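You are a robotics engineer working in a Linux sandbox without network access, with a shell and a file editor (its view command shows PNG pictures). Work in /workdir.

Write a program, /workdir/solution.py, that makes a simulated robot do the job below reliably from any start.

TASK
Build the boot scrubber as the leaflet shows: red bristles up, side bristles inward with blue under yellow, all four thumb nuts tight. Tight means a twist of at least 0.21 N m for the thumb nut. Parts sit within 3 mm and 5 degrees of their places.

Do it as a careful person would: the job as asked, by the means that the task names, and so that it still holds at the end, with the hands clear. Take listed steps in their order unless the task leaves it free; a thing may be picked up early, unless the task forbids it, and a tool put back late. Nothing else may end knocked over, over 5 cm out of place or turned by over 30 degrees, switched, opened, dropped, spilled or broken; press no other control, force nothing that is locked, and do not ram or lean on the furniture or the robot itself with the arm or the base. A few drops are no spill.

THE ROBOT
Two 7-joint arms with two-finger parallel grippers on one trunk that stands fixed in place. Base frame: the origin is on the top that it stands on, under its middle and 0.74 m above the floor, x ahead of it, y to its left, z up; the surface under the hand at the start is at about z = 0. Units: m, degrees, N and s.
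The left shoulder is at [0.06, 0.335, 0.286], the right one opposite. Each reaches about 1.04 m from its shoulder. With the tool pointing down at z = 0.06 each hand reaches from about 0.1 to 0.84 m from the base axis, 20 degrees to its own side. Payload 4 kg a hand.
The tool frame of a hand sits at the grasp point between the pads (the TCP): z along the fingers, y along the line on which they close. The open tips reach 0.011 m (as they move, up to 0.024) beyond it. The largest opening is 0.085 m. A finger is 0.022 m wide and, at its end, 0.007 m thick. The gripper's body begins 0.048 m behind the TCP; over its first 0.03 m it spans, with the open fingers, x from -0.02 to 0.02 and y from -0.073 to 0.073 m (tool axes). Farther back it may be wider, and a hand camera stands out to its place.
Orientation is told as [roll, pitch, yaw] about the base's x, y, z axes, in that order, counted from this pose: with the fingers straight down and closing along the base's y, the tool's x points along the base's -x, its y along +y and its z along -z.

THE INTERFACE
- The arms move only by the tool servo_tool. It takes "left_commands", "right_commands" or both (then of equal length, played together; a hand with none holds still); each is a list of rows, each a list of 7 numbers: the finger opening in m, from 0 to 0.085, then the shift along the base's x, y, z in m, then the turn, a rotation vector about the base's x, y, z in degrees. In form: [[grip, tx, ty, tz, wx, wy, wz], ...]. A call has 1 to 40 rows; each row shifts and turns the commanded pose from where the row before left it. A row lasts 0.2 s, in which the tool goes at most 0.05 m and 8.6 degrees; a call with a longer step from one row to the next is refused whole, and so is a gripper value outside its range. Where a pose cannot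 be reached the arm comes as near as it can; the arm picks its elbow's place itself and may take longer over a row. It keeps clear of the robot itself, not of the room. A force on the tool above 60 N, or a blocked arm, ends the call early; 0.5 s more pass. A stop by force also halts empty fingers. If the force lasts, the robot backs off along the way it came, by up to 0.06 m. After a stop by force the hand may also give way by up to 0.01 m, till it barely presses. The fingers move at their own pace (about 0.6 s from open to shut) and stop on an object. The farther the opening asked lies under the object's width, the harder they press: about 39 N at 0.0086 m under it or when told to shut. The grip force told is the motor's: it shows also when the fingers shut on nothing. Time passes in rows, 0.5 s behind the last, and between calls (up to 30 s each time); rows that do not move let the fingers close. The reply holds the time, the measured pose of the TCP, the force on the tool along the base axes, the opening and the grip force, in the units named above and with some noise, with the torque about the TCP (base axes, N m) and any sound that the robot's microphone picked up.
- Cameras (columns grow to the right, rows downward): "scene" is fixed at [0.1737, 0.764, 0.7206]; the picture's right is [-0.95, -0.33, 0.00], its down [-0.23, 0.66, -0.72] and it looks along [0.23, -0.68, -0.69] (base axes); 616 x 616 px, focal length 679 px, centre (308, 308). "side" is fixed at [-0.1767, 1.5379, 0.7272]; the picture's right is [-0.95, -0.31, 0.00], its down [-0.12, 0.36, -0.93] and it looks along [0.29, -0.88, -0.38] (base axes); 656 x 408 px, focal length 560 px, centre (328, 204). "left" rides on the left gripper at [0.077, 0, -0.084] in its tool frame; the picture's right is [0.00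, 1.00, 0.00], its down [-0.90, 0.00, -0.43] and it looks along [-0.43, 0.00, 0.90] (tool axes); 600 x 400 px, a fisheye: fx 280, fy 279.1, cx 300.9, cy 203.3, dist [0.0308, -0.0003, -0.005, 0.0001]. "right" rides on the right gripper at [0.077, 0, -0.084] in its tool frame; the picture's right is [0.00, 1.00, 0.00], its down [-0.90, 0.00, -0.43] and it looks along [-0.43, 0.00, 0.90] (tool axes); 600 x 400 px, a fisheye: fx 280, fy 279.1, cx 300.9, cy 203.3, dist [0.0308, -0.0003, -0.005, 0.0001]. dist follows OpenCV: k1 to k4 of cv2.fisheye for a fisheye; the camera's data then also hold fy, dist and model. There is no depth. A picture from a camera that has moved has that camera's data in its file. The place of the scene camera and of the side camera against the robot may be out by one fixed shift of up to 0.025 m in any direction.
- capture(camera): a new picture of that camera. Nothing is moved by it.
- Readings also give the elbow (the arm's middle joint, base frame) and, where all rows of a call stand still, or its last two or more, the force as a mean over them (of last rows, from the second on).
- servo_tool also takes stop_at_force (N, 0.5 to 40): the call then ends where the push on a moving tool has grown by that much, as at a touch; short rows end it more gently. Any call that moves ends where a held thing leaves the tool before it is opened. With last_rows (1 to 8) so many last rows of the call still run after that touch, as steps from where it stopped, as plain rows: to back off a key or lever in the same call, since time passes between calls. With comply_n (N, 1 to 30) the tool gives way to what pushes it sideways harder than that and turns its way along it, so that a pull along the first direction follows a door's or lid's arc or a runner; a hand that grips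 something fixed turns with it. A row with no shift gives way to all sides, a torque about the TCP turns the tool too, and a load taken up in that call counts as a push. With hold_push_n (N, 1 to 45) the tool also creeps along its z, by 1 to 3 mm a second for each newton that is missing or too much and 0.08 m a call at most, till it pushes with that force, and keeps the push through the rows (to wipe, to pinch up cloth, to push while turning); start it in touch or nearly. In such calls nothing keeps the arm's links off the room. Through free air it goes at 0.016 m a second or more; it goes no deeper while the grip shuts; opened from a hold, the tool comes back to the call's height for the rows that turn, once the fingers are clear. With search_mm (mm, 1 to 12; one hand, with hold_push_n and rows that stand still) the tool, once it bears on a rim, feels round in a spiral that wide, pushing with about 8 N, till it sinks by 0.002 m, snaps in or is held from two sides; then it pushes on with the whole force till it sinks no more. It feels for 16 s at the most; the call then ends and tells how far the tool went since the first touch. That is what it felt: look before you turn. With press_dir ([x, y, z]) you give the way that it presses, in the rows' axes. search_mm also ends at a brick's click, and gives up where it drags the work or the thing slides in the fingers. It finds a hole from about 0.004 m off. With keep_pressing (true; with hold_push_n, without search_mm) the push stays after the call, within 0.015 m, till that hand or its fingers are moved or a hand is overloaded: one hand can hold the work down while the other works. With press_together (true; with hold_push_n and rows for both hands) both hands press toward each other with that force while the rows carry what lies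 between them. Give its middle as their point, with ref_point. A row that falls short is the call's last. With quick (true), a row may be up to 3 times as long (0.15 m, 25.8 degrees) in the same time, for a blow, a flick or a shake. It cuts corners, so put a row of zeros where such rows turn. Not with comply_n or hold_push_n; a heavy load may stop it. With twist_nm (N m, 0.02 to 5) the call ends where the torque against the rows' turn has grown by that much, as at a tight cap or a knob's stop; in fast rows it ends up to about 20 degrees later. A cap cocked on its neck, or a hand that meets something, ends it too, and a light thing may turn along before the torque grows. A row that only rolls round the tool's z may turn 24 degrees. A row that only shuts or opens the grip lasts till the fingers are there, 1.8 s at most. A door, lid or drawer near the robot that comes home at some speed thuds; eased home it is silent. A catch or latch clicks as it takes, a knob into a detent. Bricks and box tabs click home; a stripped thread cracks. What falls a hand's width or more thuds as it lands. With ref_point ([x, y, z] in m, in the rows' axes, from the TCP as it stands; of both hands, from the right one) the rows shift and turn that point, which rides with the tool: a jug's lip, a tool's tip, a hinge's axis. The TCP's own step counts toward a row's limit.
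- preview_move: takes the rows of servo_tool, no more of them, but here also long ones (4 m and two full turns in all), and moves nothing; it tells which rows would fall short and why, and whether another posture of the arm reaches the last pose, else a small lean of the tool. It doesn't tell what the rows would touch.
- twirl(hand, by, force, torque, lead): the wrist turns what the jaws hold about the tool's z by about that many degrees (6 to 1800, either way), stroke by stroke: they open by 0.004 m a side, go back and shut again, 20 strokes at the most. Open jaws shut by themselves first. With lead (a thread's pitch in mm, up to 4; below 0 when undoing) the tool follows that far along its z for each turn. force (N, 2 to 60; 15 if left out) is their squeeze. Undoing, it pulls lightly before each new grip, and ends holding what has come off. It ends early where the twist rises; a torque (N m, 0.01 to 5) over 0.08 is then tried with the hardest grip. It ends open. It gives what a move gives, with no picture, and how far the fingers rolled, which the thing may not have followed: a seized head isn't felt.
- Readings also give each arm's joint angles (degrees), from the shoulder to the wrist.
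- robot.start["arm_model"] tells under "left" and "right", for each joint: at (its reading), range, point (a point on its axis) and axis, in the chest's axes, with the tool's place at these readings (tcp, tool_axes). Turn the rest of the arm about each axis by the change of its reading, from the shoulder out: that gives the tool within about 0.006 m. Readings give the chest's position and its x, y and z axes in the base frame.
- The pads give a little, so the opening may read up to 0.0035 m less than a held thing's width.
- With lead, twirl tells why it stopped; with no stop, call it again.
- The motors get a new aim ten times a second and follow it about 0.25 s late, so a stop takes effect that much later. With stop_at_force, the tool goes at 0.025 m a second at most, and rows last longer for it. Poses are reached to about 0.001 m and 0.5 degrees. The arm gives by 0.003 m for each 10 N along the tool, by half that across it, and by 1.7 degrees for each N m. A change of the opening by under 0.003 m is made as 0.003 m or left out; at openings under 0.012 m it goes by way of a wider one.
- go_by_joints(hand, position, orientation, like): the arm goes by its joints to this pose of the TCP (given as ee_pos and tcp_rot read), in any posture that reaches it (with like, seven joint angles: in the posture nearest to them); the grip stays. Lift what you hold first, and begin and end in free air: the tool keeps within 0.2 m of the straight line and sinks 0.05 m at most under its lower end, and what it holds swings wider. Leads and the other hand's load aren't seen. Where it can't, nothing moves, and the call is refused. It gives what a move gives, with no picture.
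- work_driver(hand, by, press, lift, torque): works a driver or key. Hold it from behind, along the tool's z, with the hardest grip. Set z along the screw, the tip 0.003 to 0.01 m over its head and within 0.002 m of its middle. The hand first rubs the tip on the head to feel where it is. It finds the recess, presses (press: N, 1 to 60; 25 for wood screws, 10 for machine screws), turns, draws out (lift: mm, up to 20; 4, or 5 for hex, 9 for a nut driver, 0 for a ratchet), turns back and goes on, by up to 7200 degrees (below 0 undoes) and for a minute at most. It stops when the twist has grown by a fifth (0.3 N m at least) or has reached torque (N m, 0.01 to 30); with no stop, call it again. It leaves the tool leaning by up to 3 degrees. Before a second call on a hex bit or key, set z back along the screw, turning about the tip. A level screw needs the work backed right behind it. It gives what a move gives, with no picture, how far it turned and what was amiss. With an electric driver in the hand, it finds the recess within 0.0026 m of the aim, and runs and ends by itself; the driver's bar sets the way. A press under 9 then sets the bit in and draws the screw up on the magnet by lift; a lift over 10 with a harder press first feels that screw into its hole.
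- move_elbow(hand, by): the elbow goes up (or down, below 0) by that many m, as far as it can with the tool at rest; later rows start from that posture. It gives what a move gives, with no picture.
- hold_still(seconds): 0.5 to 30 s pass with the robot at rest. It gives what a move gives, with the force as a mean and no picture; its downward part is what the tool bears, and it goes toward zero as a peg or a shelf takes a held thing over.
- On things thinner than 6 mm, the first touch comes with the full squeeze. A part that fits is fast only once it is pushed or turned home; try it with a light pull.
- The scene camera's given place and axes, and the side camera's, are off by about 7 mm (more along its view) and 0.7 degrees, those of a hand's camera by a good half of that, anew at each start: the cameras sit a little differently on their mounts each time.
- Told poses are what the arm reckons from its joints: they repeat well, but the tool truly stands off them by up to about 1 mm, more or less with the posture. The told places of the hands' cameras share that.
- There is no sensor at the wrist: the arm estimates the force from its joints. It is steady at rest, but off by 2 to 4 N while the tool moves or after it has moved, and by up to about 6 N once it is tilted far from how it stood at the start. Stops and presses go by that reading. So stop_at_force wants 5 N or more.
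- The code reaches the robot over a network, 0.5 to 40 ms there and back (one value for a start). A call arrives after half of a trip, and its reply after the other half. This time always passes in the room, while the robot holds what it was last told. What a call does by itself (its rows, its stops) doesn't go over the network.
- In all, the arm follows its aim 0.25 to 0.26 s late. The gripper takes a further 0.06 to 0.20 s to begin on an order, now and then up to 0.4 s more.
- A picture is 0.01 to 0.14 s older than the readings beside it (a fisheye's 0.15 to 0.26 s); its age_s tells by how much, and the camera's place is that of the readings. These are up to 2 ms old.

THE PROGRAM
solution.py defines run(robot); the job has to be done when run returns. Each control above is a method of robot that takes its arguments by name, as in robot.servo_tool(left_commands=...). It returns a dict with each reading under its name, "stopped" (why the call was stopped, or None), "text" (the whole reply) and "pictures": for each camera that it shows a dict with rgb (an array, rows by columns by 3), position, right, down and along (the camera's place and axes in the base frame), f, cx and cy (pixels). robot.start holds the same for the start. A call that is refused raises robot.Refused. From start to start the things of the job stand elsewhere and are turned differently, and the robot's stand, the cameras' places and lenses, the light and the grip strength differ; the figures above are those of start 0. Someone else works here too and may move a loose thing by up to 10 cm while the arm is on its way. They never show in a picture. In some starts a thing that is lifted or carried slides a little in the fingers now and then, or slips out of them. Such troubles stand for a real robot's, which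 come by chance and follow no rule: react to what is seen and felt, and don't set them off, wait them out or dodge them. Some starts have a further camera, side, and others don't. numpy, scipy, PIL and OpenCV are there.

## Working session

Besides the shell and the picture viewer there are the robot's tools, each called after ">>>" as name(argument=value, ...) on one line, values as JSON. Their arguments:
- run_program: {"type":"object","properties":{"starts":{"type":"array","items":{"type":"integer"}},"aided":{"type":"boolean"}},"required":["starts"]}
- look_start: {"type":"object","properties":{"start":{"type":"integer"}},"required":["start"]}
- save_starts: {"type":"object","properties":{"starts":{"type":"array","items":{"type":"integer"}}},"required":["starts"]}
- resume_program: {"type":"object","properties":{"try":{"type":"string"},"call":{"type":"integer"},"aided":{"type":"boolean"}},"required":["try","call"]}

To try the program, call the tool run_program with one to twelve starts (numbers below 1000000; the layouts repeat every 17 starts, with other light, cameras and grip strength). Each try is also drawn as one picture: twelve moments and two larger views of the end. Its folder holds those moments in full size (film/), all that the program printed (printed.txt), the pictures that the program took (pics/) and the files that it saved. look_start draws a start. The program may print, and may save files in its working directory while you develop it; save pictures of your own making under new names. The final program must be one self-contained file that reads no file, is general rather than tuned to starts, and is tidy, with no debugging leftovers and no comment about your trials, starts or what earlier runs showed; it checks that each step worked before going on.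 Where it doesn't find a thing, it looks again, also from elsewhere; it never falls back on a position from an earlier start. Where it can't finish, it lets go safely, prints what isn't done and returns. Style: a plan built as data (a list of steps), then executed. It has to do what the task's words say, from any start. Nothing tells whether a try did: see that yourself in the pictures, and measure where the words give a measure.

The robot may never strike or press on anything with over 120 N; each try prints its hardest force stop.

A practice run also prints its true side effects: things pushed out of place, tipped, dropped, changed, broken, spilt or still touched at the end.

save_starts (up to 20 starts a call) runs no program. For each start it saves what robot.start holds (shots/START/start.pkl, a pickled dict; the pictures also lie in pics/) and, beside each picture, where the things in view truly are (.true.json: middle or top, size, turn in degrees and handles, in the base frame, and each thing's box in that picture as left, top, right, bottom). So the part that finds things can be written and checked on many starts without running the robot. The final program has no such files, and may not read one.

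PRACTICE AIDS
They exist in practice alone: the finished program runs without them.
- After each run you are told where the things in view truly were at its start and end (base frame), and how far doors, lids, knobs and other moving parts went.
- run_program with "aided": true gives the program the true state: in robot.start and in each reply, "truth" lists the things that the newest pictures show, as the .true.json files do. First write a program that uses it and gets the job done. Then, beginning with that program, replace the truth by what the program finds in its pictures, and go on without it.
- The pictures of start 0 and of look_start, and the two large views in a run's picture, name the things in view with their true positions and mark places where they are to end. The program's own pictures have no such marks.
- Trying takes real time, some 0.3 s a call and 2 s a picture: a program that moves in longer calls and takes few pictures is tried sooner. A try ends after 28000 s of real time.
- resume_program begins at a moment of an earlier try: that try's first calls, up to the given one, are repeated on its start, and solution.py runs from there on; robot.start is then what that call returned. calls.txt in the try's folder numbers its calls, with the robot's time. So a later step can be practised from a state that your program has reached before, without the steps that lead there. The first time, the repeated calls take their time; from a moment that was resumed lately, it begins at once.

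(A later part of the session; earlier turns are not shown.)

```bash
cd /workdir && cat src/a_geometry.py src/b_shapes.py
```

```text
"""Builds the boot scrubber in the order of its leaflet.

Every part is found with the hand cameras by fitting its outline to the pictures.  Lengths are
in millimetres and angles in degrees; a pose is a 4 x 4 matrix, in the robot's base frame unless
something else is said.
"""
import contextlib
import itertools
from dataclasses import dataclass, field, replace
from functools import cached_property, lru_cache, partial

import cv2
import numpy as np
from scipy.spatial import cKDTree
from scipy.spatial.transform import Rotation


class Trouble(Exception):
    """An attempt has failed; the step can be tried again."""


class Impasse(Exception):
    """The job can't be carried on."""


# ---------------------------------------------------------------------------------------- poses

UP = np.array([0.0, 0.0, 1.0])
DOWN = np.diag([-1.0, 1.0, -1.0, 1.0])  # the tool with its fingers straight down, at yaw 0


def shift(x=0.0, y=0.0, z=0.0):
    pose = np.eye(4)
    pose[:3, 3] = x, y, z
    return pose


def spin(x=0.0, y=0.0, z=0.0):
    """The turn by a rotation vector."""
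    pose = np.eye(4)
    pose[:3, :3] = Rotation.from_rotvec([x, y, z], degrees=True).as_matrix()
    return pose


def rotation_vector(pose):
    return Rotation.from_matrix(pose[:3, :3]).as_rotvec(degrees=True)


def inverse(pose):
    return np.linalg.inv(pose)


def transform(pose, points):
    return points @ pose[:3, :3].T + pose[:3, 3]


def unit(vectors):
    return vectors / (np.linalg.norm(vectors, axis=-1, keepdims=True) + 1e-9)


def wrap(angle):
    return (angle + 180) % 360 - 180


def yaw_of(pose):
    return np.degrees(np.arctan2(-pose[0, 1], pose[1, 1]))


def lean_of(pose):
    return np.degrees(np.arccos(min(1.0, abs(pose[2, 2]))))


def distance(a, b):
    return np.linalg.norm(a[:3, 3] - b[:3, 3])


def angle(a, b):
    return np.linalg.norm(rotation_vector(inverse(a) @ b))


def at_height(pose, z):
    return shift(z=z - pose[2, 3]) @ pose


# --------------------------------------------------------------------------------------- shapes

class Solid:
    """An upright prism over a rectangle with round corners; its rims are rounded by `bevel`."""

    def __init__(self, x, y, z, corner=0.0, bevel=0.0, sharp=True, gloss=0.15):
        self.low, self.high = np.sort(np.array([x, y, z], float), axis=1).T
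        self.middle, self.half = (self.low + self.high) / 2, (self.high - self.low) / 2
        self.corner, self.bevel = corner, bevel
        self.sharp = sharp  # False where the edges are of no use for measuring, as of bristles
        self.gloss = gloss  # a side seen more flatly than this (a sine) only mirrors what it stands on

    def gap(self, points):
        """The distance of each point from the solid, below zero inside it."""
        over = np.abs(points - self.middle) - self.half
        side = over[:, :2] + self.corner
        side = np.hypot(*np.maximum(side, 0).T) + np.minimum(side.max(1), 0) - self.corner
        return (np.hypot(np.maximum(side, 0), np.maximum(over[:, 2], 0))
                + np.minimum(np.maximum(side, over[:, 2]), 0))

    def hides(self, eye, points, margin):
        """Which of the points lie behind the solid's box, grown by the margin."""
        sight = eye - points + 1e-9
        a, b = (self.low - margin - points) / sight, (self.high + margin - points) / sight
        enter, leave = np.minimum(a, b).max(1), np.maximum(a, b).min(1)
        return (enter < leave) & (leave > 0) & (enter < 1)

    @cached_property
    def surface(self):
        """Points all over the solid, at most 5 mm apart."""
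        axes = [np.linspace(-h, h, int(np.ceil(h / 2.5)) + 1) for h in self.half]
        grid = np.stack(np.meshgrid(*axes), -1).reshape(-1, 3)
        grid = grid[(np.abs(grid) > self.half - 1e-6).any(1)]
        core = np.clip(grid[:, :2], self.corner - self.half[:2], self.half[:2] - self.corner)
        out = grid[:, :2] - core
        grid[:, :2] = core + unit(out) * np.minimum(np.hypot(*out.T), self.corner)[:, None]
        return grid + self.middle

    @cached_property
    def rim(self):
        """Points round the solid's outline in plan, and the outward direction at each."""
        core, places, outs = self.half[:2] - self.corner, [], []
        for quarter, signs in enumerate([(1, 1), (-1, 1), (-1, -1), (1, -1)]):
            count = int(np.ceil(np.sqrt(1.8 * self.corner)))
            turns = np.pi / 2 * (quarter + (np.arange(count) + 0.5) / max(count, 1))
            along = 1 - quarter % 2
            count = int(2.1 * np.sqrt(abs(core[along])))
            edge = np.tile(core * signs, (count, 1))
            edge[:, along] *= (2 * np.arange(count) + 1) / max(count, 1) - 1
            turns = np.r_[np.full(count, np.pi / 2 * quarter), turns]
            places.append(np.vstack([edge, np.tile(core * signs, (len(turns) - count, 1))]))
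            outs.append(np.c_[np.cos(turns), np.sin(turns)])
        outs = np.pad(np.vstack(outs), ((0, 0), (0, 1)))
        return np.pad(np.vstack(places) + self.middle[:2], ((0, 0), (0, 1))) + self.corner * outs, outs

    def edges(self, eye):
        """Rows of (point, tangent, outward direction, 1 on the outline or 0 on a crease)."""
        rows = []
        places, outs = self.rim
        tangents = np.cross(UP, outs)
        for z, cap in ((self.high[2], UP), (self.low[2], -UP)):
            core = places + z * UP - self.bevel * (outs + cap)
            sight = eye - core
            side, face = (unit(sight) * outs).sum(1) > self.gloss, sight @ cap > 0
            across = unit(np.cross(tangents, sight))
            across *= np.sign((across * (outs + cap)).sum(1))[:, None]
            points = core + self.bevel * np.where((side != face)[:, None], across, unit(outs + cap))
            rows.append(np.c_[points, tangents, across, side != face][side | face])
        heights = np.arange(self.low[2] + self.bevel + 1.5, self.high[2] - self.bevel - 1,
                            np.sqrt(self.half[2]))
        for signs, hand in itertools.product(itertools.product((-1, 1), repeat=2), (-1, 1)):
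            core = self.middle[:2] + (self.half[:2] - self.corner) * signs
            x, y = eye[:2] - core
            turn = np.arctan2(y, x) + hand * np.arccos(min(1.0, self.corner / np.hypot(x, y)))
            out = np.array([np.cos(turn), np.sin(turn)])
            if (out * signs > 0).all():
                rows += [[[*(core + self.corner * out), z, *UP, *out, 0, 1]] for z in heights]
        return np.vstack(rows)

    def mouth(self, eye):
        """The same for a hollow of this shape: its rim on the side that faces the eye."""
        places, outs = self.rim
        points = places + (self.high if eye[2] > self.middle[2] else self.low)[2] * UP
        tangents = np.cross(UP, outs)
        return np.c_[points, tangents, unit(np.cross(tangents, eye - points)), np.zeros(len(points))]


def post(x, y, radius, z, bevel=0.0):
    return Solid((x - radius, x + radius), (y - radius, y + radius), z, radius, bevel)


@dataclass(eq=False)
class Rest:
    """A way that a thing can lie, and how it is taken from there, the fingers closing along y."""
    width: float = 0.0       # between the fingers
    tip_z: tuple = ()        # how low the finger tips go, by preference
    turn: tuple = (0, 0, 0)  # from the right way up
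    righting: tuple = ()     # turns in the hand after any of which it falls nearer to the right way up
    pitches: tuple = (0, -8, 8, -15, 15, -22, 22)  # of the tool, about y

    @property
    def square(self):
        """Its turn once the pads lie flat on its faces."""
        return spin(90 * round(self.turn[0] / 90), self.turn[1])


@dataclass(eq=False)
class Kind:
    """A kind of thing, in its own frame: x along it, z up from the face that it stands on."""
    name: str
    colour: str
    solids: list
    hollows: list = field(default_factory=list)  # holes and pockets
    rests: tuple = (Rest(),)                     # the first is the right way up
    coloured: int = 2                            # how many of the solids have its colour
    twins: tuple = (0, 180)                      # turns about z that leave it the same
    grip_x: tuple = (0,)                         # where along it the fingers may close
    tint: float = 1.0                            # how much of it shows its own colour

    @cached_property
    def surface(self):
        points = np.vstack([solid.surface for solid in self.solids])
        for hollow in self.hollows:
            points = points[hollow.gap(points) > 1e-6]
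        return points

    @cached_property
    def core(self):
        """Some points within its coloured solids."""
        points = np.vstack([s.middle + 0.8 * (s.surface - s.middle) for s in self.solids[:self.coloured]])
        return points[::1 + len(points) // 300]

    def lying(self, turn):
        """Its pose when it is turned so and put down on the origin."""
        x = transform(turn, self.solids[0].middle)[0]
        _, y, z = transform(turn, self.surface).T
        return shift(-x, -(y.min() + y.max()) / 2, -z.min()) @ turn

    def carrying(self, part, pose):
        """This kind with a part on it, at a pose that is square with its own frame."""
        added = [Solid(*transform(pose, np.array([s.low, s.high])).T, s.corner, sharp=False)
                 for s in part.solids]
        hollows = [h for h in self.hollows if added[0].gap(h.middle[None])[0] > 0]
        return replace(self, solids=self.solids + added, hollows=hollows)


@dataclass(eq=False)
class Thing:
    kind: Kind
    pose: np.ndarray
    match: float = 1.0  # the part of its edges that lay where its pose puts them
    shown: int = 0      # how many views should show it
    support: int = 0    # how many of those agree with its pose

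    @property
    def surface(self):
        return transform(self.pose, self.kind.surface)

    def gap(self, points):
        local = transform(inverse(self.pose), points)
        solid = np.min([solid.gap(local) for solid in self.kind.solids], axis=0)
        return np.max([solid] + [-hollow.gap(local) for hollow in self.kind.hollows], axis=0)

    def rest(self):
        """The rest that is nearest to how it lies, and the turns about its z that bring it there."""
        rests, twins = self.kind.rests, [spin(z=turn) for turn in self.kind.twins]
        level = np.array([[(self.pose @ twin)[2, :3] @ spin(*rest.turn)[2, :3] for twin in twins] for rest in rests])
        best = level.max(1).argmax()
        return rests[best], [twin for twin, up in zip(twins, level[best]) if up > level.max() - 0.01]

    @property
    def upright(self):
        return self.rest()[0] is self.kind.rests[0]

    def sunk(self, others):
        """The share of it that lies within other things."""
        core = transform(self.pose, self.kind.core)
        return sum(np.mean(other.gap(core) < -1) for other in others)

    def headroom(self, others):
        """How far it is from what could bear it; below zero if it has sunk into that."""
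        points = self.surface
        return min([points[:, 2].min()] + [other.gap(points).min() for other in others if other.kind is not LEAFLET])

    def misfit(self, pose):
        """By how many mm and degrees it is off this pose, whichever way round it may go."""
        return distance(self.pose, pose), min(angle(self.pose @ spin(z=t), pose) for t in self.kind.twins)


STUD_X, STUD_Y, STUD_TOP = 72.0, 93.0, 141.4
STUDS = [(x, y) for y in (-STUD_Y, STUD_Y) for x in (-STUD_X, STUD_X)]
POCKET_FLOOR, TRAY_TOP, COLLAR_TOP = 11.0, 19.8, 48.0
BRUSH_POCKETS, BAR_POCKET = (93.0, 23.0, -47.0), -108.0
THREAD_START, THREAD_PITCH, NUT_SEAT = 131.6, 1.25, 124.0

BASE = Kind(
    "base", "green",
    [Solid((-135, 135), (-120, 120), (0, 8.2), 16, 1.5),
     Solid((-129.3, 129.3), (-63.8, 63.8), (8.2, TRAY_TOP), 1)]
    + [post(x, y, 10.8, (8.2, COLLAR_TOP)) for x, y in STUDS]
    + [post(x, y, 3.8, (COLLAR_TOP, STUD_TOP), 0.9) for x, y in STUDS],
    [Solid((x - 20.9, x + 20.9), (-50.9, 50.9), (POCKET_FLOOR, TRAY_TOP)) for x in BRUSH_POCKETS]
    + [Solid((BAR_POCKET - 12.9, BAR_POCKET + 12.9), (-55.9, 55.9), (POCKET_FLOOR, TRAY_TOP))],
    coloured=1, twins=(0,))
ROLL_BACK, ROLL_OVER = [(-50, 0, 0)], [(-50, 0, 0), (50, 0, 0)]
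RED = Kind(
    "red brush", "red",
    [Solid((-50, 50), (-20, 20), (0, 18), 4, 0.6), Solid((-46, 46), (-17, 17), (18, 39), sharp=False)],
    rests=(Rest(40, (11.5,)), Rest(39, (21,), (90, 0, 0), ROLL_BACK), Rest(40, (22,), (180, 0, 0), ROLL_OVER),
           Rest(40, (70,), (0, 90, 0), [(0, -60, 0)], (15, 30, 45))),
    grip_x=(0, -10, 10, -20, 20))
BAR = Kind(
    "mud bar", "steel",
    [Solid((-54.4, 54.4), (-12, 12), (0, 8), 1, 0.5, gloss=1),
     Solid((-54.4, 54.4), (-3, 3), (8, 44), 1, 1, gloss=1)],
    rests=(Rest(6, (15, 26)), Rest(8, (16.5,), (104, 0, 0))),
    grip_x=(0, -12, 12, -24, 24), tint=0.7)
BLUE, YELLOW = (Kind(
    colour + " brush", colour,
    [Solid((-90, 90), (-15, 15), (0, 32), 4.5, 0.9), Solid((-55, 55), (15, 37), (4, 28), sharp=False)],
    [post(x, 0, 5, (0, 32)) for x in (-STUD_X, STUD_X)],
    (Rest(52, (8, 17)), Rest(32, (17,), (90, 0, 0), [(-56, 0, 0)]), Rest(32, (26,), (-90, 0, 0), [(50, 0, 0)])),
    twins=(0,), grip_x=(0, -12, 12, -24, 24, -36, 36))
    for colour in ("blue", "yellow"))
RAIL = Kind(
    "rail", "green",
    [Solid((-90, 90), (-14, 14), (0, 12), 4.4, 1)],
    [post(x, 0, 5, (0, 12)) for x in (-STUD_X, STUD_X)],
    (Rest(28, (2.2, 5)), Rest(12, (16,), (90, 0, 0), ROLL_BACK)),
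    grip_x=(0, -12, 12, -24, 24, -36, 36))
NUT_WIDTH = 30.4
NUT = Kind(
    "thumb nut", "dark",
    [post(0, 0, 14.9, (6.2, 15.6), 0.3), post(0, 0, 8.8, (0, 6.2))],
    [post(0, 0, 4, (0, 15.6))],
    (Rest(NUT_WIDTH, (2.5, 6)),
     Rest(NUT_WIDTH, (5,), (0, 45, 0), [(0, -45, 0)], (15, 22, 30)),
     Rest(NUT_WIDTH, (6,), (0, 90, 0), [(0, -70, 0)], (22, 35, 50)),
     Rest(NUT_WIDTH, (2,), (0, 180, 0), [(0, -90, 0)], (40, 45, 50))),
    twins=tuple(range(0, 360, 20)))
LEAFLET = Kind(
    "leaflet", "white",
    [Solid((0, 322), (-210, 210), (-2, 0)), Solid((5, 280), (-205, 205), (-60, -5), sharp=False)],
    coloured=1, twins=(0,))
LEAFLET_SLOPE = spin(y=-60)
WALL = Kind("wall", "white", [Solid((0, 0.1), (-600, 600), (0, 360))])
COLUMNS = Thing(Kind("arm columns", "white", [post(60, y, 50, (0, 330)) for y in (-335, 335)]), shift())
PARTS = {RED: 3, BAR: 1, BLUE: 2, YELLOW: 2, RAIL: 2, NUT: 4}


def tip_reach(opening):
    """How far the finger tips reach beyond the tool's point."""
    return np.interp(opening, [0, 15, 28, 40, 60, 85], [24.4, 24.5, 23.9, 22.8, 19.0, 11.0])


@lru_cache(maxsize=256)
def finger_solids(opening):
    """The two fingers and their links in the tool's frame, each drawn out backward."""
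    tip, inner = tip_reach(opening), opening / 2
    sections = [(11, 7, 0), (11, 14, 6), (20, min(36, 77 - inner), 40), (20, min(50, 77 - inner), 65)]
    return [Solid((-half, half), (side * inner, side * (inner + thick)), (-300, tip - behind))
            for side in (-1, 1) for half, thick, behind in sections]


HAND_BODY = [
    Solid((-20, 20), (-40, 40), (-300, -50)), post(0, 0, 42, (-300, -98)),
    Solid((38, 100), (-14, 14), (-300, -82)), Solid((-55, -30), (-20, 20), (-300, -82)),
    Solid((0, 78), (-46, 46), (-300, -145)), post(0, 0, 75, (-425, -240))]


def hand_clearance(tool, opening, points, enough):
    """The least distance between the hand at this pose and the points, up to what is enough."""
    local, least = transform(inverse(tool), points), enough
    local = local[(np.abs(local[:, :2] - (22, 0)) < 78 + enough).all(1) & (local[:, 2] < 25 + enough)]
    for solid in finger_solids(opening) + HAND_BODY:
        near = local[(np.abs(local - solid.middle) < solid.half + least).all(1)]
        least = solid.gap(near).min(initial=least)
    return least


def lowest(tool, opening):
    """The height of the hand's lowest point."""
    up = tool[2, :3]
    return tool[2, 3] + min(up @ s.middle - np.abs(up) @ s.half for s in finger_solids(opening) + HAND_BODY)
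```

```bash
cd /workdir && cat src/c_vision.py
```

```text
# --------------------------------------------------------------------------------------- seeing

CAMERA = shift(77, 0, -84.5) @ spin(y=-25.46) @ spin(z=90)  # a hand's camera in its tool's frame
GRID_STEP = 4.0
TABLE = np.stack(np.meshgrid(np.arange(40, 720, GRID_STEP), np.arange(-580, 640, GRID_STEP), [0.0],
                             indexing="ij"), -1)[:, :, 0]

# How far a pose may be from its first guess: along x, y and z, and turned about them.
ON_TABLE = (50, 50, 0.5, 0.2, 0.2, 30)
ANY_WAY = (50, 50, 15, 15, 15, 30)
PROPPED = (10, 10, 0.5, 5, 5, 5)
IN_PLACE = (4, 4, 0.2, 0.1, 0.1, 3)
IN_FINGERS = (0.7, 0.4, 1.5, 0.3, 1, 0.3)


def ramp(values, start, end):
    return np.clip((values - start) / (end - start), 0, 1)


def sample(image, pixels):
    pixels = pixels.astype(np.float32)
    return cv2.remap(image, pixels[..., 0], pixels[..., 1], cv2.INTER_LINEAR)


class View:
    """A picture of a hand's fisheye camera."""

    def __init__(self, picture, arm):
        self.lens, self.arm = picture, arm
        self.tool, self.fingers = arm.pose, finger_solids(arm.width) + HAND_BODY[:1]
        self.image = cv2.GaussianBlur(picture["rgb"].astype(np.float32), (0, 0), 0.6)

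    @property
    def camera(self):
        return self.tool @ CAMERA @ self.arm.mount

    def project(self, points):
        x, y, z = np.moveaxis(transform(inverse(self.camera), points), -1, 0)
        radius = np.hypot(x, y) + 1e-9
        theta = np.minimum(np.arctan2(radius, z), 1.5)
        scale = theta * np.polyval([*self.lens["dist"][::-1], 1], theta ** 2) / radius
        return np.stack([self.lens["cx"] + self.lens["f"] * scale * x,
                         self.lens["cy"] + self.lens["fy"] * scale * y], -1)

    def sees(self, points, others=()):
        """Which points are in the picture, and hidden neither by the fingers nor by other things."""
        height, width = self.image.shape[:2]
        offset = self.project(points) - (width / 2, height / 2)
        seen = (np.abs(offset[:, 1]) < height / 2 - 5) & (np.hypot(*offset.T) < width / 2 - 6)
        for pose, solids in [(self.tool, self.fingers)] + [(t.pose, t.kind.solids) for t in others]:
            back = inverse(pose)
            eye, local = transform(back, self.camera[:3, 3]), transform(back, points[seen])
            seen[seen] = ~np.any([solid.hides(eye, local, 1.0) for solid in solids], axis=0)
        return seen

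    def overlooks(self, pose):
        """Whether the camera is above this place, rather than far to one side of it."""
        x, y, z = (self.camera - pose)[:3, 3]
        return np.hypot(x, y) < 1.3 * z

    @cached_property
    def colours(self):
        """For each colour a map from 0 to 1, judged against the wood of the table."""
        logs = np.log(cv2.GaussianBlur(self.image, (0, 0), 0.7) + 6)
        spots = TABLE[::3, ::3].reshape(-1, 3)
        wood = sample(logs, self.project(spots[self.sees(spots)])[None])[0]
        wood = wood[np.abs(wood[:, 0] - wood[:, 2] - 0.35) < 0.25]
        wood = np.median(wood[wood[:, 1] >= np.median(wood[:, 1])], axis=0)
        red, green, blue = np.moveaxis(logs - wood, -1, 0)
        a, b, light = red - green, blue - green, np.maximum(np.maximum(red, green), blue)
        grey = ramp(b - a, 0.04, 0.14) * ramp(b, 0.5, 0.35) * ramp(a, -0.3, -0.18) * ramp(a, 0.25, 0.1)
        return {"red": ramp(a, 0.25, 0.55),
                "yellow": ramp(b, -0.25, -0.55) * ramp(a, 0.45, 0.3),
                "blue": ramp(b, 0.3, 0.5) * ramp(a, -0.1, -0.25),
                "green": ramp(a - 0.5 * b, -0.08, -0.22) * ramp(b, 0.2, 0.1),
                "dark": grey * ramp(light, -0.3, -0.55),
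                "steel": grey * ramp(light, -1.4, -1.0),
                "white": ramp(b - a, -0.15, 0.15)}


def edge_points(thing, view, others, by_colour):
    """The thing's edges that the view shows: points, tangents, outward directions (base frame)."""
    kind, eye = thing.kind, transform(inverse(thing.pose), view.camera[:3, 3])
    rows = []
    for solid in kind.solids[:kind.coloured] if by_colour else [s for s in kind.solids if s.sharp]:
        edges = solid.edges(eye)
        ends = edges[:, :3] + 0.4 * edges[:, 6:9]
        if by_colour:
            ends, edges = (ends + 2 * (ends - eye))[edges[:, 9] > 0], edges[edges[:, 9] > 0]
        hidden = [other.hides(eye, ends, -0.3 if other.sharp else 1.0)
                  for other in kind.solids if other is not solid]
        rows.append(edges[~np.any(hidden + [np.zeros(len(edges))], axis=0)])
    for hollow in () if by_colour else kind.hollows:
        edges = hollow.mouth(eye)
        rows.append(edges[~np.any([s.hides(eye, edges[:, :3], -0.3) for s in kind.solids], axis=0)])
    rows = np.vstack(rows)
    points = transform(thing.pose, rows[:, :3])
    seen = view.sees(points, others)
    turned = thing.pose[:3, :3].T
    return points[seen], rows[seen, 3:6] @ turned, rows[seen, 6:9] @ turned, seen.sum() / max(1, len(seen))


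@dataclass
class Edges:
    """Where a view shows the edges of a thing, against where they were expected."""
    points: np.ndarray   # in the base frame
    slopes: np.ndarray   # pixels outward for each mm that a point moves
    offsets: np.ndarray  # pixels outward
    expected: int        # how many were looked for
    share: float         # how much of the thing's edges is in sight

    def jacobian(self, frame):
        """The change of the offsets with a shift and a turn of the points in this frame."""
        points, slopes = transform(inverse(frame), self.points), self.slopes @ frame[:3, :3]
        return np.c_[slopes, np.radians(np.cross(points, slopes))]

    def hits(self, frame, step):
        """How many lie within a pixel or 0.7 mm of their places after this step."""
        left = np.abs(self.offsets - self.jacobian(frame) @ step)
        return np.sum(left < np.maximum(1.0, 0.7 * np.linalg.norm(self.slopes, axis=1)))


def find_edges(thing, view, others, span, by_colour):
    points, tangents, outs, share = edge_points(thing, view, others, by_colour)
    if len(points) < 3:
        return Edges(np.zeros((0, 3)), np.zeros((0, 3)), np.zeros(0), len(points), 0.0)
    pixels = view.project(points)
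    along = unit(view.project(points + 0.1 * tangents) - pixels)
    outward = view.project(points + 0.1 * outs) - pixels
    outward -= along * (outward * along).sum(1)[:, None]
    stride = 1.0 if by_colour else 0.5
    steps = np.arange(-span - 2 * stride, span + 2.1 * stride, stride)
    lines = pixels[:, None] + steps[:, None] * unit(outward)[:, None]
    image = view.colours[thing.kind.colour] if by_colour else view.image
    profile = sum(sample(image, lines + k * along[:, None]) for k in (-1, 0, 1)) / 3
    change = profile[:, :-2] - profile[:, 2:]
    strength = change / 0.15 if by_colour else np.linalg.norm(change, axis=2) / 4
    before, peak, after = strength[:, :-2], strength[:, 1:-1], strength[:, 2:]
    steps = steps[2:-2]
    merit = peak * (peak >= before) * (peak > after) * np.exp(-0.5 * (steps / (0.6 * span)) ** 2)
    best = np.arange(len(points)), merit.argmax(1)
    bend = np.minimum(before[best] - 2 * peak[best] + after[best], -1e-6)
    offsets = steps[best[1]] + stride * np.clip(0.5 * (before[best] - after[best]) / bend, -1, 1)
    found = (merit[best] > 0) & (peak[best] > 1)
    slopes = outs * 10 * np.linalg.norm(outward, axis=1)[:, None]
    return Edges(points[found], slopes[found], offsets[found], len(points), share)


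def robust_step(jacobian, offsets, strayed, spread, span):
    """The change that best explains the offsets, outliers aside, and keeps near the first guess."""
    scale, prior = max(0.4, span / 4), np.diag(1 / np.square(np.array(spread, float)))
    step = np.zeros(len(spread))
    for _ in range(5):
        weights = 0.25 / scale ** 2 / (1 + ((offsets - jacobian @ step) / scale) ** 2)
        weighted = jacobian.T * weights
        step = np.linalg.solve(weighted @ jacobian + prior, weighted @ offsets - prior @ strayed)
    return step


def as_vector(pose):
    return np.r_[pose[:3, 3], rotation_vector(pose)]


def as_pose(vector):
    return shift(*vector[:3]) @ spin(*vector[3:])


def by_match(thing):
    return thing.match


def fit(thing, views, spread, others=(), by_colour=(12, 7, 4), by_edges=(3, 2, 2), axes=spin()):
    """The thing, moved till its edges lie on those in the pictures.  The spread is along the axes;
    by_colour and by_edges tell for each round how many pixels to either side an edge is looked for."""
    frame = axes.copy()
    frame[:3, 3] = transform(thing.pose, thing.kind.solids[0].middle)
    found, change = Thing(thing.kind, thing.pose), np.eye(4)
    for span, coarse in [(s, True) for s in by_colour] + [(s, False) for s in by_edges]:
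        edges = [find_edges(found, view, others, span, coarse) for view in views]
        jacobian = np.vstack([e.jacobian(frame @ change) for e in edges])
        offsets = np.concatenate([e.offsets for e in edges])
        step = robust_step(jacobian, offsets, as_vector(change), spread, span)
        change = change @ as_pose(step)
        found.pose = frame @ change @ inverse(frame) @ thing.pose
    hits = np.array([e.hits(frame @ change, step) for e in edges])
    expected, shown = np.array([e.expected for e in edges]), np.array([e.share > 0.35 for e in edges])
    found.match = hits.sum() / max(10, expected.sum())
    found.shown, found.support = shown.sum(), np.sum(shown & (hits > 0.5 * expected))
    return found


def refit(thing, views, spread, others=()):
    """A fit by the edges alone, or one led by the colour first if that turns out better."""
    found = fit(thing, views, spread, others, (), (6, 4, 3, 2, 2))
    if found.match > 0.85:
        return found
    return max(found, fit(thing, views, spread, others, (20, 12, 7, 4)), key=by_match)


def fit_in_fingers(thing, view, others):
    """The same for a thing in the hand, which may have slid some way out of the fingers."""
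    slid = [Thing(thing.kind, shift(z=-slide) @ thing.pose) for slide in (0, 3.5, 7, 10.5)]
    return max((fit(guess, [view], IN_FINGERS, others, (), (7, 4, 3, 2, 2), view.tool) for guess in slid),
               key=lambda found: found.match - 0.02 * distance(found.pose, thing.pose))


def calibrate(arm, base, views):
    """Fits the base and the seat of the arm's camera together to views from several sides."""
    guess = shift(*base.pose[:2, 3]) @ spin(z=yaw_of(base.pose))
    found, spread = Thing(base.kind, guess), ON_TABLE + (4, 4, 7, 0.5, 0.5, 0.5)
    for span in (16, 12, 8, 6, 4, 3, 2, 2):
        edges = [find_edges(found, view, (), span, by_colour=False) for view in views]
        jacobian = np.vstack([np.c_[e.jacobian(found.pose), -e.jacobian(view.camera)]
                              for e, view in zip(edges, views)])
        strayed = np.r_[as_vector(inverse(guess) @ found.pose), as_vector(arm.mount)]
        step = robust_step(jacobian, np.concatenate([e.offsets for e in edges]), strayed, spread, span)
        found.pose, arm.mount = found.pose @ as_pose(step[:6]), arm.mount @ as_pose(step[6:])
    return fit(found, views, ON_TABLE, by_colour=(), by_edges=(2,))


@lru_cache(maxsize=None)
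def stencil(kind, rest, yaw):
    """The weights that single out the thing's colour in a top view, when it lies that way."""
    pose = spin(z=yaw) @ kind.lying(spin(*rest.turn))
    size = int(np.abs(kind.surface).max() * 1.45 / GRID_STEP) + 5
    shape = np.zeros((2 * size + 1, 2 * size + 1), np.uint8)
    for number, solid in enumerate(kind.solids):
        points = transform(pose, solid.surface)
        cells = points[points[:, 2] < 60, 1::-1] / GRID_STEP + size
        if len(cells):
            hull = cv2.convexHull(np.round(16 * cells).astype(np.int32))
            cv2.fillConvexPoly(shape, hull, int(number < kind.coloured), shift=4)
    ring = cv2.dilate(shape, np.ones((7, 7))) - shape
    return (shape / shape.sum() - 0.6 * ring / ring.sum()).astype(np.float32)


def guesses(kind, rest, view, others=(), level=0.0):
    """Things lying about at that level where the view shows their colour in about their shape."""
    lying = shift(z=level) @ kind.lying(spin(*rest.turn))
    height = transform(lying, kind.core)[:, 2].max() - level
    places = TABLE + (level + np.clip(28, 0.75 * height, height)) * UP
    top = sample(view.colours[kind.colour], view.project(places))
    top[top > 0] *= view.sees(places[top > 0], [other for other in others if other.kind is LEAFLET])
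    turns = np.arange(0, 360 // len(Thing(kind, lying).rest()[1]), 10)
    for yaws in np.array_split(turns, max(1, len(turns) // 18)):
        scores = np.array([cv2.filter2D(top, -1, stencil(kind, rest, yaw), borderType=cv2.BORDER_CONSTANT)
                           for yaw in yaws])
        best = scores.max(0)
        peaks = np.argwhere((best > 0.25) & (best >= cv2.dilate(best, np.ones((9, 9)))))
        things = (Thing(kind, shift(*TABLE[row, column]) @ spin(z=yaws[scores[:, row, column].argmax()]) @ lying)
                  for row, column in sorted(peaks, key=lambda peak: -best[tuple(peak)])[:40])
        yield from itertools.islice((t for t in things if t.sunk(others) < 0.4 and t.headroom(others) < 25), 8)


def contrast(thing, views, others):
    """How much more of its colour the views show within the thing's outline than just outside it."""
    core, inside, outside = transform(thing.pose, thing.kind.core), [[0.0]], [[0.0]]
    for view in views:
        outline, _, outward, _ = edge_points(thing, view, others, by_colour=True)
        for shares, points in ((inside, core), (outside, outline + 5 * outward)):
            points = points[view.sees(points, others)]
            if len(points):
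                shares.append(sample(view.colours[thing.kind.colour], view.project(points)[None])[0])
    return np.concatenate(inside).mean() - np.concatenate(outside).mean()


def credit(thing, views, others):
    """How well the views bear out that the thing lies so: about 1 at best, 0 if they don't."""
    if thing.support < 2 or thing.match < 0.55 or thing.surface[:, 2].min() < -4 or thing.sunk(others) > 0.1:
        return 0.0
    colour = min(1.0, contrast(thing, views, others) / thing.kind.tint)
    score = 0.7 * thing.match + 0.3 * colour
    return score if colour > 0.25 and score > 0.62 else 0.0


def fit_propped(thing, views, others):
    """The fit for a thing that may lean or lie on others; it has to touch something."""
    thing = refit(thing, views, ANY_WAY, others)
    for _ in range(3):
        gap = thing.headroom(others)
        if abs(gap) < 1.5 or thing.match < 0.4:
            break
        thing = fit(Thing(thing.kind, shift(z=-gap) @ thing.pose), views, PROPPED, others, (), (4, 3, 2, 2))
    thing.match -= 0.05 + 0.02 * abs(thing.headroom(others))
    return thing


def recognise(kind, views, others, tumbled=False, wanted=1):
    """As many things of this kind as are wanted and the views agree on.  They are taken to stand the
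    right way up on the table, or else to have tumbled and to lie anyhow, also on other things."""
    found = {}
    for level in (0, 10, 45, 80, 115) if tumbled else (0,):
        for rest in kind.rests if tumbled else kind.rests[:1]:
            tried = []
            for guess in (guess for view in views for guess in guesses(kind, rest, view, others, level)):
                near = [view for view in views if view.overlooks(guess.pose)]
                if len(near) >= 2 and all(max(guess.misfit(pose)) > 8 for pose in tried):
                    thing = fit_propped(guess, near, others) if level else refit(guess, near, ON_TABLE, others)
                    found[thing] = credit(thing, near, others)
                    tried += [guess.pose, thing.pose] if found[thing] else [guess.pose]
        ranked = sorted(filter(found.get, found), key=found.get, reverse=True)
        best = [thing for n, thing in enumerate(ranked) if all(thing.sunk([t]) < 0.1 for t in ranked[:n])][:wanted]
        if sum(found[thing] > 0.85 for thing in best) == wanted:
            break
    return best


def find_base(kind, view):
    """The base's likeliest pose in one view of a camera that needn't be calibrated, or None."""
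    found = [fit(guess, [view], (50, 50, 7, 0.5, 0.5, 30), (), (), (16, 12, 8, 6, 4, 3, 2, 2))
             for guess in guesses(kind, kind.rests[0], view)]
    return max((thing for thing in found if thing.support), key=by_match, default=None)


def find_leaflet(views, base):
    """The leaflet stands behind the base, with its foot where the wood gives way to paper."""
    seen = np.array([v.sees(TABLE.reshape(-1, 3), [base]).reshape(TABLE.shape[:2]) for v in views])
    paper = np.array([sample(v.colours["white"], v.project(TABLE)) - 0.5 for v in views])
    paper = (seen * paper).sum(0) / np.maximum(seen.sum(0), 1)
    weights = np.zeros((9, int(2 * LEAFLET.solids[0].half[1] / GRID_STEP) + 20))
    weights[:4, 10:-10], weights[5:], weights[5:, 10:-10] = -1, -1, 1
    scores = cv2.filter2D(paper, -1, weights, borderType=cv2.BORDER_CONSTANT)
    scores[TABLE[..., 0] < base.surface[:, 0].max() - 10] = -np.inf
    guess = shift(*TABLE.reshape(-1, 3)[scores.argmax()]) @ LEAFLET_SLOPE
    return max((fit(Thing(LEAFLET, shift(y=y) @ guess), views, ON_TABLE, [base], (), (8, 5, 3, 2))
                for y in range(-30, 31, 10)), key=by_match)
```

```bash
cd /workdir && cat src/d_arm.py
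```

```text
# ----------------------------------------------------------------------------------------- arms

WRIST_BEHIND_TOOL = 309.5
LEAST_SPAN = 290.0  # from the shoulder to the wrist
ROWS_PER_CALL = 40
USUAL_POSTURE = [-19, 10, 0, 105, 0, 65, 19]


class Arm:
    """One arm, with its gripper and its camera."""

    def __init__(self, robot, name):
        self.robot, self.name = robot, name
        self.side = 1 if name == "left" else -1
        self.shoulder = np.array([60.0, 335.0 * self.side, 286.0])
        self.reading = robot.start
        self.grip = min(85.0, self.width)  # the opening that is asked for
        self.mount = np.eye(4)             # how the camera truly sits, against what is told
        self.load = None                   # the thing that it holds, in the tool's frame
        self.load_width = 0.0
        self.barred = []                   # poses that it couldn't reach

    def read(self, key):
        return np.array(self.reading[f"{self.name}_{key}"], float)

    @property
    def pose(self):
        turned = np.eye(4)
        turned[:3, :3] = Rotation.from_euler("xyz", self.read("tcp_rot"), degrees=True).as_matrix()
        return shift(*1000 * self.read("ee_pos")) @ turned @ DOWN

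    @property
    def width(self):
        return 1000 * float(self.read("grip_width"))

    def wrist(self, tool):
        """From the shoulder to the wrist."""
        return tool[:3, 3] - WRIST_BEHIND_TOOL * tool[:3, 2] - self.shoulder

    def azimuth(self, tool):
        x, y, _ = self.wrist(tool)
        return np.degrees(np.arctan2(y, x))

    def swing(self, tool):
        """The tool's yaw against the arm's plane; the last joint has its stop at 0 and 360."""
        return (yaw_of(tool) - self.azimuth(tool)) % 360

    def effort(self, tool):
        """Next to nothing where the arm takes this pose with ease, ten where it hardly can."""
        span, swing = np.linalg.norm(self.wrist(tool)), abs(self.swing(tool) - 180)
        x, y, _ = self.wrist(tool) + self.shoulder
        trunk, other_arm = np.hypot(max(x, 0), y), np.hypot(max(x - 60, 0), max(335 + self.side * y, 0))
        strain = max(0, (LEAST_SPAN - span) / 25, (span - 660) / 50, (swing - 125) / 30,
                     (125 - trunk) / 35, (180 - other_arm) / 35)
        barred = sum(np.hypot(*(tool - pose)[:2, 3]) < 40 and angle(tool, pose) < 10 for pose in self.barred)
        return (10 * strain + 300 * max(0, strain - 0.8) + 15 * barred
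                + max(0, span - 500) / 40 + max(0, -self.side * tool[1, 3] - 200) / 15
                + swing / 100 + lean_of(tool) / 10)

    def least_height(self, tool):
        """How low the tool can go at this place before the wrist gets too near to the shoulder."""
        x, y, z = self.wrist(tool)
        squared = LEAST_SPAN ** 2 - x * x - y * y
        return tool[2, 3] - z + np.sqrt(squared) if squared > 0 else 0.0

    def sweep(self, start, end):
        """Poses on a straight line, the tool turning the way round that the last joint allows."""
        joint = 180 - self.side * self.read("joint angles")[6]
        expected = self.swing(end) - joint + wrap(self.azimuth(end) - self.azimuth(start))
        turn = expected + wrap(yaw_of(end) - yaw_of(start) - expected)
        lean = rotation_vector(inverse(start) @ spin(z=-turn) @ end)
        count = int(max(distance(start, end) / 32, (abs(turn) + np.linalg.norm(lean)) / 8)) + 1
        poses = []
        for part in np.arange(1, count + 1) / count:
            pose = spin(z=part * turn) @ start @ spin(*part * lean)
            pose[:3, 3] = (1 - part) * start[:3, 3] + part * end[:3, 3]
            poses.append(pose)
        return poses

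    def rows(self, poses, step=45.0, turn=8.2):
        rows = []
        for a, b in zip([self.pose] + poses, poses):
            move, roll = b[:3, 3] - a[:3, 3], rotation_vector(b @ inverse(a))
            count = int(max(np.linalg.norm(move) / step, np.linalg.norm(roll) / turn)) + 1
            rows += [[self.grip / 1000, *(move / count / 1000).tolist(), *(roll / count).tolist()]] * count
        return rows

    def still(self, count):
        return [[self.grip / 1000] + [0.0] * 6] * count

    def play(self, rows, **options):
        """Runs the rows; returns why they were stopped, or None."""
        for first in range(0, len(rows), ROWS_PER_CALL):
            batch = {f"{self.name}_commands": rows[first:first + ROWS_PER_CALL]}
            self.reading = self.robot.servo_tool(**batch, **options)
            if self.reading["stopped"]:
                return self.reading["stopped"]
        return None

    def reaches(self, poses):
        rows = self.rows(poses, step=400, turn=90)
        rows = rows if len(rows) <= ROWS_PER_CALL else self.rows(poses[::-3][::-1], step=400, turn=90)
        reply = self.robot.preview_move(**{f"{self.name}_commands": rows})
        return not any("fall short" in key for key in reply)

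    def move(self, poses, step=45.0, rest=0):
        """Goes through the poses in free air."""
        for _ in range(2):
            stopped = self.play(self.rows(poses, step) + self.still(rest))
            if not stopped and distance(self.pose, poses[-1]) < 6 and angle(self.pose, poses[-1]) < 4:
                return
            if stopped or distance(self.pose, poses[-1]) > 30:
                break
            self.raise_elbow()
            poses = poses[-1:]
        raise Trouble(f"the {self.name} arm didn't get to its goal ({stopped or 'fell short'})")

    def feel(self, goal, force=10.0, **options):
        """Goes slowly to the goal; returns whether it met something on the way."""
        return bool(self.play(self.rows([goal], step=4.5), stop_at_force=force, **options))

    def search(self):
        """Feels round for the way in, where the load has caught on a rim."""
        self.play(self.still(2), hold_push_n=10, search_mm=3, press_dir=[0, 0, -1])

    def settle(self, goal):
        """Takes out what is left between the tool and a goal close by."""
        for _ in range(3):
            if distance(self.pose, goal) < 0.3 and angle(self.pose, goal) < 0.2:
                return
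            self.move([goal], step=10, rest=1)

    def roll(self, turn, **options):
        """Turns the tool about the vertical; returns why it was stopped, or None."""
        count = int(abs(turn) / 23.5) + 1
        return self.play([[self.grip / 1000, 0.0, 0.0, 0.0, 0.0, 0.0, float(turn) / count]] * count, **options)

    def raise_elbow(self):
        """Brings the elbow back up where it has drifted to one side."""
        for _ in range(2):
            axis, elbow = unit(self.wrist(self.pose)), 1000 * self.read("elbow") - self.shoulder
            out = elbow - axis * (elbow @ axis)
            if np.linalg.norm(out) * np.hypot(*axis[:2]) - out[2] > 8:
                with contextlib.suppress(self.robot.Refused):
                    self.reading = self.robot.move_elbow(hand=self.name, by=0.3)

    @property
    def twisted(self):
        """Whether the upper arm has got turned round."""
        return abs(self.read("joint angles")[2]) > 60

    def untwist(self, goal):
        """Goes by the joints to an upright pose, into the usual posture; it needs free air."""
        with contextlib.suppress(self.robot.Refused):
            self.reading = self.robot.go_by_joints(hand=self.name, position=(goal[:3, 3] / 1000).tolist(),
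                                                   orientation=[0.0, 0.0, float(yaw_of(goal))], like=USUAL_POSTURE)

    def holds(self):
        return -4 < self.width - self.load_width < 3

    def take(self, width):
        """Shuts the fingers; returns whether they have found something of this width."""
        self.load_width = width
        self.set_grip(0)
        return self.holds()

        self.grip = float(np.clip(opening, 0, 85))
        self.play(self.still(2))

    def look(self):
        self.play(self.still(1))
        return View(self.robot.capture(camera=self.name)["pictures"][self.name], self)
```

```bash
cd /workdir && cat src/e_scene.py
```

```text
# ---------------------------------------------------------------------------------------- scene

def cells(points):
    """Where the points fall in a map of the table."""
    index = np.round((points[:, :2] - TABLE[0, 0, :2]) / GRID_STEP).astype(np.int32)
    return tuple(np.clip(index, 0, np.array(TABLE.shape[:2], np.int32) - 1).T)


class Scene:
    """What is known of the things on the table."""

    def __init__(self):
        self.base = None     # with the parts that are on it
        self.leaflet = None
        self.loose = []
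        self.unfitted = dict(PARTS)
        self.table = np.zeros(TABLE.shape[:2], np.uint8)  # 1 where there is sure to be table

    def things(self, but=None):
        return [thing for thing in (self.base, self.leaflet, *self.loose) if thing not in (None, but)]

    def parts(self, kind):
        return [part for part in self.loose if part.kind is kind]

    def missing(self, kind):
        return self.unfitted[kind] - len(self.parts(kind))

    def part_in(self, kind, slot, slack=2.5):
        """The loose part that sits in this place of the base, if there is one."""
        for part in self.parts(kind):
            off, turned = part.misfit(self.base.pose @ slot)
            if off < slack and turned < (12 if kind is NUT else 3):
                return part
        return None

    def join(self, part, slot):
        """From now on the part counts as a piece of the base."""
        self.loose.remove(part)
        self.unfitted[part.kind] -= 1
        self.base.kind = self.base.kind.carrying(part.kind, slot)

    def follow_base(self, views):
        """Takes up a small shift of the base; returns False if it isn't where it should be."""
        found = refit(self.base, views, IN_PLACE, self.things(but=self.base))
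        if found.match > 0.5:
            self.base.pose = found.pose
        return found.match > 0.5

    def update(self, views, place):
        """Checks the things near this place against the views, and adds those that were missing."""
        if distance(self.base.pose, place) < 200 and not self.follow_base(views):
            for found in recognise(self.base.kind, views, [self.leaflet]):
                self.base.pose = found.pose
        for part in [part for part in self.loose if np.hypot(*(part.pose - place)[:2, 3]) < 150]:
            others = self.things(but=part)
            found = refit(part, views, ON_TABLE, others)
            if found.match > 0.65 and credit(found, views, others):
                part.pose = found.pose
            elif found.shown >= 2:
                self.loose.remove(part)
        self.add_missing(views, tumbled=True)

    def add_missing(self, views, tumbled):
        for kind in PARTS:
            if self.missing(kind):
                self.loose += recognise(kind, views, self.things(), tumbled, self.missing(kind))

    def note_table(self):
        """Between things that stand on the table there is table; the strip by the trunk is of no use."""
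        points = np.vstack([thing.surface for thing in self.things() + [COLUMNS]])
        rows, columns = cells(points[points[:, 2] < 5])
        cv2.fillConvexPoly(self.table, cv2.convexHull(np.c_[columns, rows]), 1)
        self.table[TABLE[..., 0] < 100] = 0

    def obstacles(self, but=None):
        """Points all over what a hand has to keep off: the things, the wall and the arms' columns."""
        wall = Thing(WALL, shift(self.leaflet.surface[:, 0].max() + 10))
        return np.vstack([thing.surface for thing in self.things(but) + [COLUMNS, wall]])

    def room(self, but):
        """A map of how far each place is from all things but one; 0 where there may be no table."""
        free = np.ones_like(self.table)
        free[cells(self.obstacles(but))] = 0
        return self.table * np.minimum(50, GRID_STEP * cv2.distanceTransform(free, cv2.DIST_L2, 3))

    def ceiling(self):
        """A map of how high a point has to be to pass over all things near it."""
        heights = np.full(TABLE.shape[:2], 35, np.float32)
        for thing in self.things():
            np.maximum.at(heights, cells(thing.surface), thing.surface[:, 2])
        return cv2.dilate(heights, cv2.getStructuringElement(cv2.MORPH_ELLIPSE, (13, 13))) + 20


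# --------------------------------------------------------------------------------------- grasps

AMPLE_ROOM = 9.0
APPROACH = 50.0      # the last bit of the way to a part goes along the fingers
LAY_ASIDE = 70.0     # the cost of laying a part down on the way, to take it anew
AS_IT_LIES = 40.0    # the further cost if it is still not the right way up for that
OUT_OF_QUESTION = 170.0


@dataclass
class Grasp:
    """A way to hold a part; the tool's poses are in the part's frame."""
    cost: float
    width: float
    held: np.ndarray     # the tool once the part is held
    closing: np.ndarray  # the tool as the fingers close
    endings: list        # how the part may be let go, in the frame of the place that it goes to


@dataclass
class Move:
    """A way to take a part and to bring it somewhere."""
    arm: Arm
    part: Thing
    grasp: Grasp
    closing: np.ndarray  # the tool as the fingers close, in the part's frame
    opening: float
    goal: np.ndarray     # the part as it is let go


@dataclass
class Pull:
    """A way to drag a part with the tips of the shut fingers."""
    arm: Arm
    part: Thing
    tool: np.ndarray  # as it touches the part
    way: np.ndarray   # the shift


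def first(row):
    return row[0]


@lru_cache(maxsize=None)
def grasps(kind, rest):
    """The ways to take a part that lies so, the cheapest first."""
    found, lying, tumbled = [], kind.lying(rest.square), rest is not kind.rests[0]
    _, across, heights = transform(lying, kind.surface).T
    across = across[heights > rest.tip_z[0]]
    y = (across.min() + across.max()) / 2
    plans = [(0, pitch, rest.righting) for pitch in rest.pitches if rest.righting or not tumbled]
    plans += [(AS_IT_LIES, pitch, [(0, 0, 0)]) for pitch in (0, -15, 15, -30, 30) if tumbled]
    for x, flip, (extra, pitch, turns), (rank, z) in itertools.product(
            kind.grip_x, (0, 180) if len(kind.twins) == 1 or tumbled else (0,), plans, enumerate(rest.tip_z)):
        corner = 11 * np.clip(pitch / 45, -1, 1)  # the more it is pitched, the nearer to the tips' low corner
        tips = inverse(lying) @ shift(x, y, z + abs((11 - abs(corner)) * np.sin(np.radians(pitch))))
        tool = spin(y=pitch) @ shift(x=-corner) @ spin(z=flip) @ DOWN @ shift(z=-tip_reach(rest.width))
        laid = [kind.lying(spin(*turn) @ rest.square) for turn in turns]
        rises = [max(0, 2 - lowest(pose @ tips @ tool, rest.width + 10)) for pose in laid]
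        endings = [shift(z=rise) @ pose for rise, pose in zip(rises, laid)] or [spin(z=turn) for turn in kind.twins]
        for roll in (0, -12, 12, -22, 22):
            cost = extra + abs(x) / 10 + abs(pitch) / 10 + 15 * rank + 1.5 * abs(roll) * (1 + rank) + sum(rises[:1])
            found.append(Grasp(cost, rest.width, tips @ tool, tips @ spin(x=roll) @ tool, endings))
    return sorted(found, key=lambda grasp: grasp.cost)


def crowding(tool, opening, width, obstacles, back=0.0):
    """The cost of coming down to this pose among the obstacles; the last bit may be along the fingers."""
    if min(lowest(tool, opening), lowest(tool, width)) < 1:
        return np.inf
    near = obstacles.data[obstacles.query_ball_point(tool[:3, 3] - 175 * tool[:3, 2], 290)]
    poses = [tool] + [shift(z=rise) @ tool @ shift(z=-back) for rise in (25, 50, 80) if lean_of(tool) > 3]
    room = min(hand_clearance(pose, opening, near, AMPLE_ROOM) for pose in poses)
    return (AMPLE_ROOM - room) ** 2 / 5 + 60 * max(0, 1.2 - room)


def cheapest(arm, options, width, obstacles, limit):
    """The best of the options (cost, tool, opening, what goes with it), if it is under the limit."""
    best = None
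    for cost, tool, opening, rest in sorted(((o[0] + arm.effort(o[1]), *o[1:]) for o in options), key=first):
        if cost >= limit:
            break
        cost += crowding(tool, opening, width, obstacles)
        if cost < limit:
            limit, best = cost, (cost, opening, rest)
    return best


def free_places(scene, part, arms):
    """Rows of (cost, pose) for laying the part down where it has room and is easy to take."""
    kind, rest = part.kind, part.rest()[0]
    room, obstacles = scene.room(but=part), cKDTree(scene.obstacles(but=part))
    held, rows = kind.lying(rest.square) @ grasps(kind, rest)[0].held, []
    for spot, yaw in itertools.product(TABLE[::9, ::9][room[::9, ::9] > 25], range(0, 360, 45)):
        pose = shift(*spot) @ spin(z=yaw)
        margin = room[cells(transform(pose, kind.core))].min()
        if margin > 14:
            effort, tool = min(((arm.effort(tool), tool) for tool in (pose @ held, pose @ held @ spin(z=180))
                                for arm in arms), key=first)
            cost = (50 - margin) / 3 + max(0, 220 - spot[0]) / 8 + distance(pose, part.pose) / 50
            rows.append((LAY_ASIDE + cost + effort, pose, tool))
    rows = [(cost + crowding(tool, rest.width + 16, rest.width, obstacles), pose)
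            for cost, pose, tool in sorted(rows, key=first)[:40 if part.upright else 250]]
    return sorted(rows, key=first)[:24 if part.upright else 120]


def best_move(scene, goals, arms, failed, limit):
    """The cheapest move under the limit, or None.  For each part there are goals (cost, pose),
    each arm comes with a cost, and moves like those that have failed cost more."""
    best = None
    for part, places in goals.items():
        (rest, twins), obstacles = part.rest(), cKDTree(scene.obstacles(but=part))
        least = min((cost for cost, _ in places), default=np.inf)
        for grasp, arm in itertools.product(grasps(part.kind, rest), arms):
            cost = grasp.cost + arms[arm] + 6 * sum(
                move.arm is arm and np.allclose(move.grasp.held, grasp.held, atol=0.1) for move in failed)
            take = cost + least < limit and cheapest(
                arm, [((24 - more) / 6, part.pose @ twin @ grasp.closing, rest.width + more, twin @ grasp.closing)
                      for twin in twins for more in (24, 16, 10)], rest.width, obstacles, limit - cost - least)
            put = take and cheapest(
                arm, [(price, goal @ ending @ grasp.held, rest.width + 10, goal @ ending) for ending in grasp.endings
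                      for price, goal in places], rest.width, obstacles, limit - cost - take[0])
            if put:
                limit, best = cost + take[0] + put[0], Move(arm, part, grasp, take[2], take[1], put[2])
    return best


def best_roll(scene, part, arms):
    """The pull at the raised edge of a fallen part's foot that rolls it upright, or None."""
    foot, obstacles = part.kind.solids[0], cKDTree(scene.obstacles(but=part))
    edge = max((transform(part.pose, foot.middle + (0, side * foot.half[1], 1)) for side in (-1, 1)), key=UP.dot)
    x, y = unit(-part.pose[:2, 2])
    way, options = shift(55 * x, 55 * y), [(LAY_ASIDE, None)]
    for yaw in (90, 270) if Thing(part.kind, shift(30 * x, 30 * y) @ part.pose).sunk(scene.things(but=part)) < 0.02 else ():
        tool = shift(*edge) @ spin(z=np.degrees(np.arctan2(y, x)) + yaw) @ DOWN @ shift(z=-tip_reach(0))
        cost = crowding(tool, 0, 0, obstacles) + crowding(shift(z=-15) @ way @ tool, 0, 0, obstacles)
        options += [(cost + arms[arm] + arm.effort(tool), Pull(arm, part, tool, way)) for arm in arms]
    return min(options, key=first)[1]


def best_pull(scene, part, arms, failed):
    """The pull that gives the part most room and sweeps nothing else along, or None."""
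    room, others, points = scene.room(but=part), scene.things(but=part), part.surface
    obstacles, options = cKDTree(scene.obstacles(but=part)), [(OUT_OF_QUESTION, None)]
    middle = shift(*transform(part.pose, part.kind.solids[0].middle)[:2])
    summit = points[np.hypot(*(points - middle[:3, 3])[:, :2].T) < 8, 2].max()
    for heading in (spin(z=turn) for turn in range(0, 360, 20)):
        ways = [heading @ shift(length) @ heading.T for length in range(0, 111, 10)]
        moved = [transform(way, points) for way in ways]
        clash = np.array([sum(np.sum(other.gap(at) < -1) for other in others) for at in moved])
        gains = np.array([room[cells(at)].mean() + min(25, room[cells(at)].min()) for at in moved])
        gains = np.where(np.maximum.accumulate(clash) > clash[0] + 3, -np.inf, gains - np.arange(len(ways)))
        way = ways[2 + gains[2:].argmax()]
        cost = 60 - gains[2:].max() + 15 * sum(unit(pull.way[:3, 3]) @ heading[:3, 0] > 0.9 for pull in failed)
        for lean, yaw, ahead in itertools.product((0, 20, 38, 56) if cost < np.inf else (), (0, 90, 180, 270), (0, 8)):
            touch = middle @ heading @ shift(ahead)
            top = points[np.hypot(*(points - touch[:3, 3])[:, :2].T) < 4, 2].max(initial=0)
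            if top < summit - 2:
                continue
            edge = (lean > 0) * (7 if yaw % 180 else 11)
            tool = shift(z=top) @ touch @ spin(y=lean) @ shift(-edge) @ spin(z=yaw) @ DOWN @ shift(z=-tip_reach(0))
            total = cost + crowding(tool, 0, 0, obstacles, APPROACH) + crowding(way @ tool, 0, 0, obstacles)
            options += [(total + arms[arm] + arm.effort(tool) + arm.effort(way @ tool), Pull(arm, part, tool, way))
                        for arm in arms]
    return min(options, key=first)[1]
```

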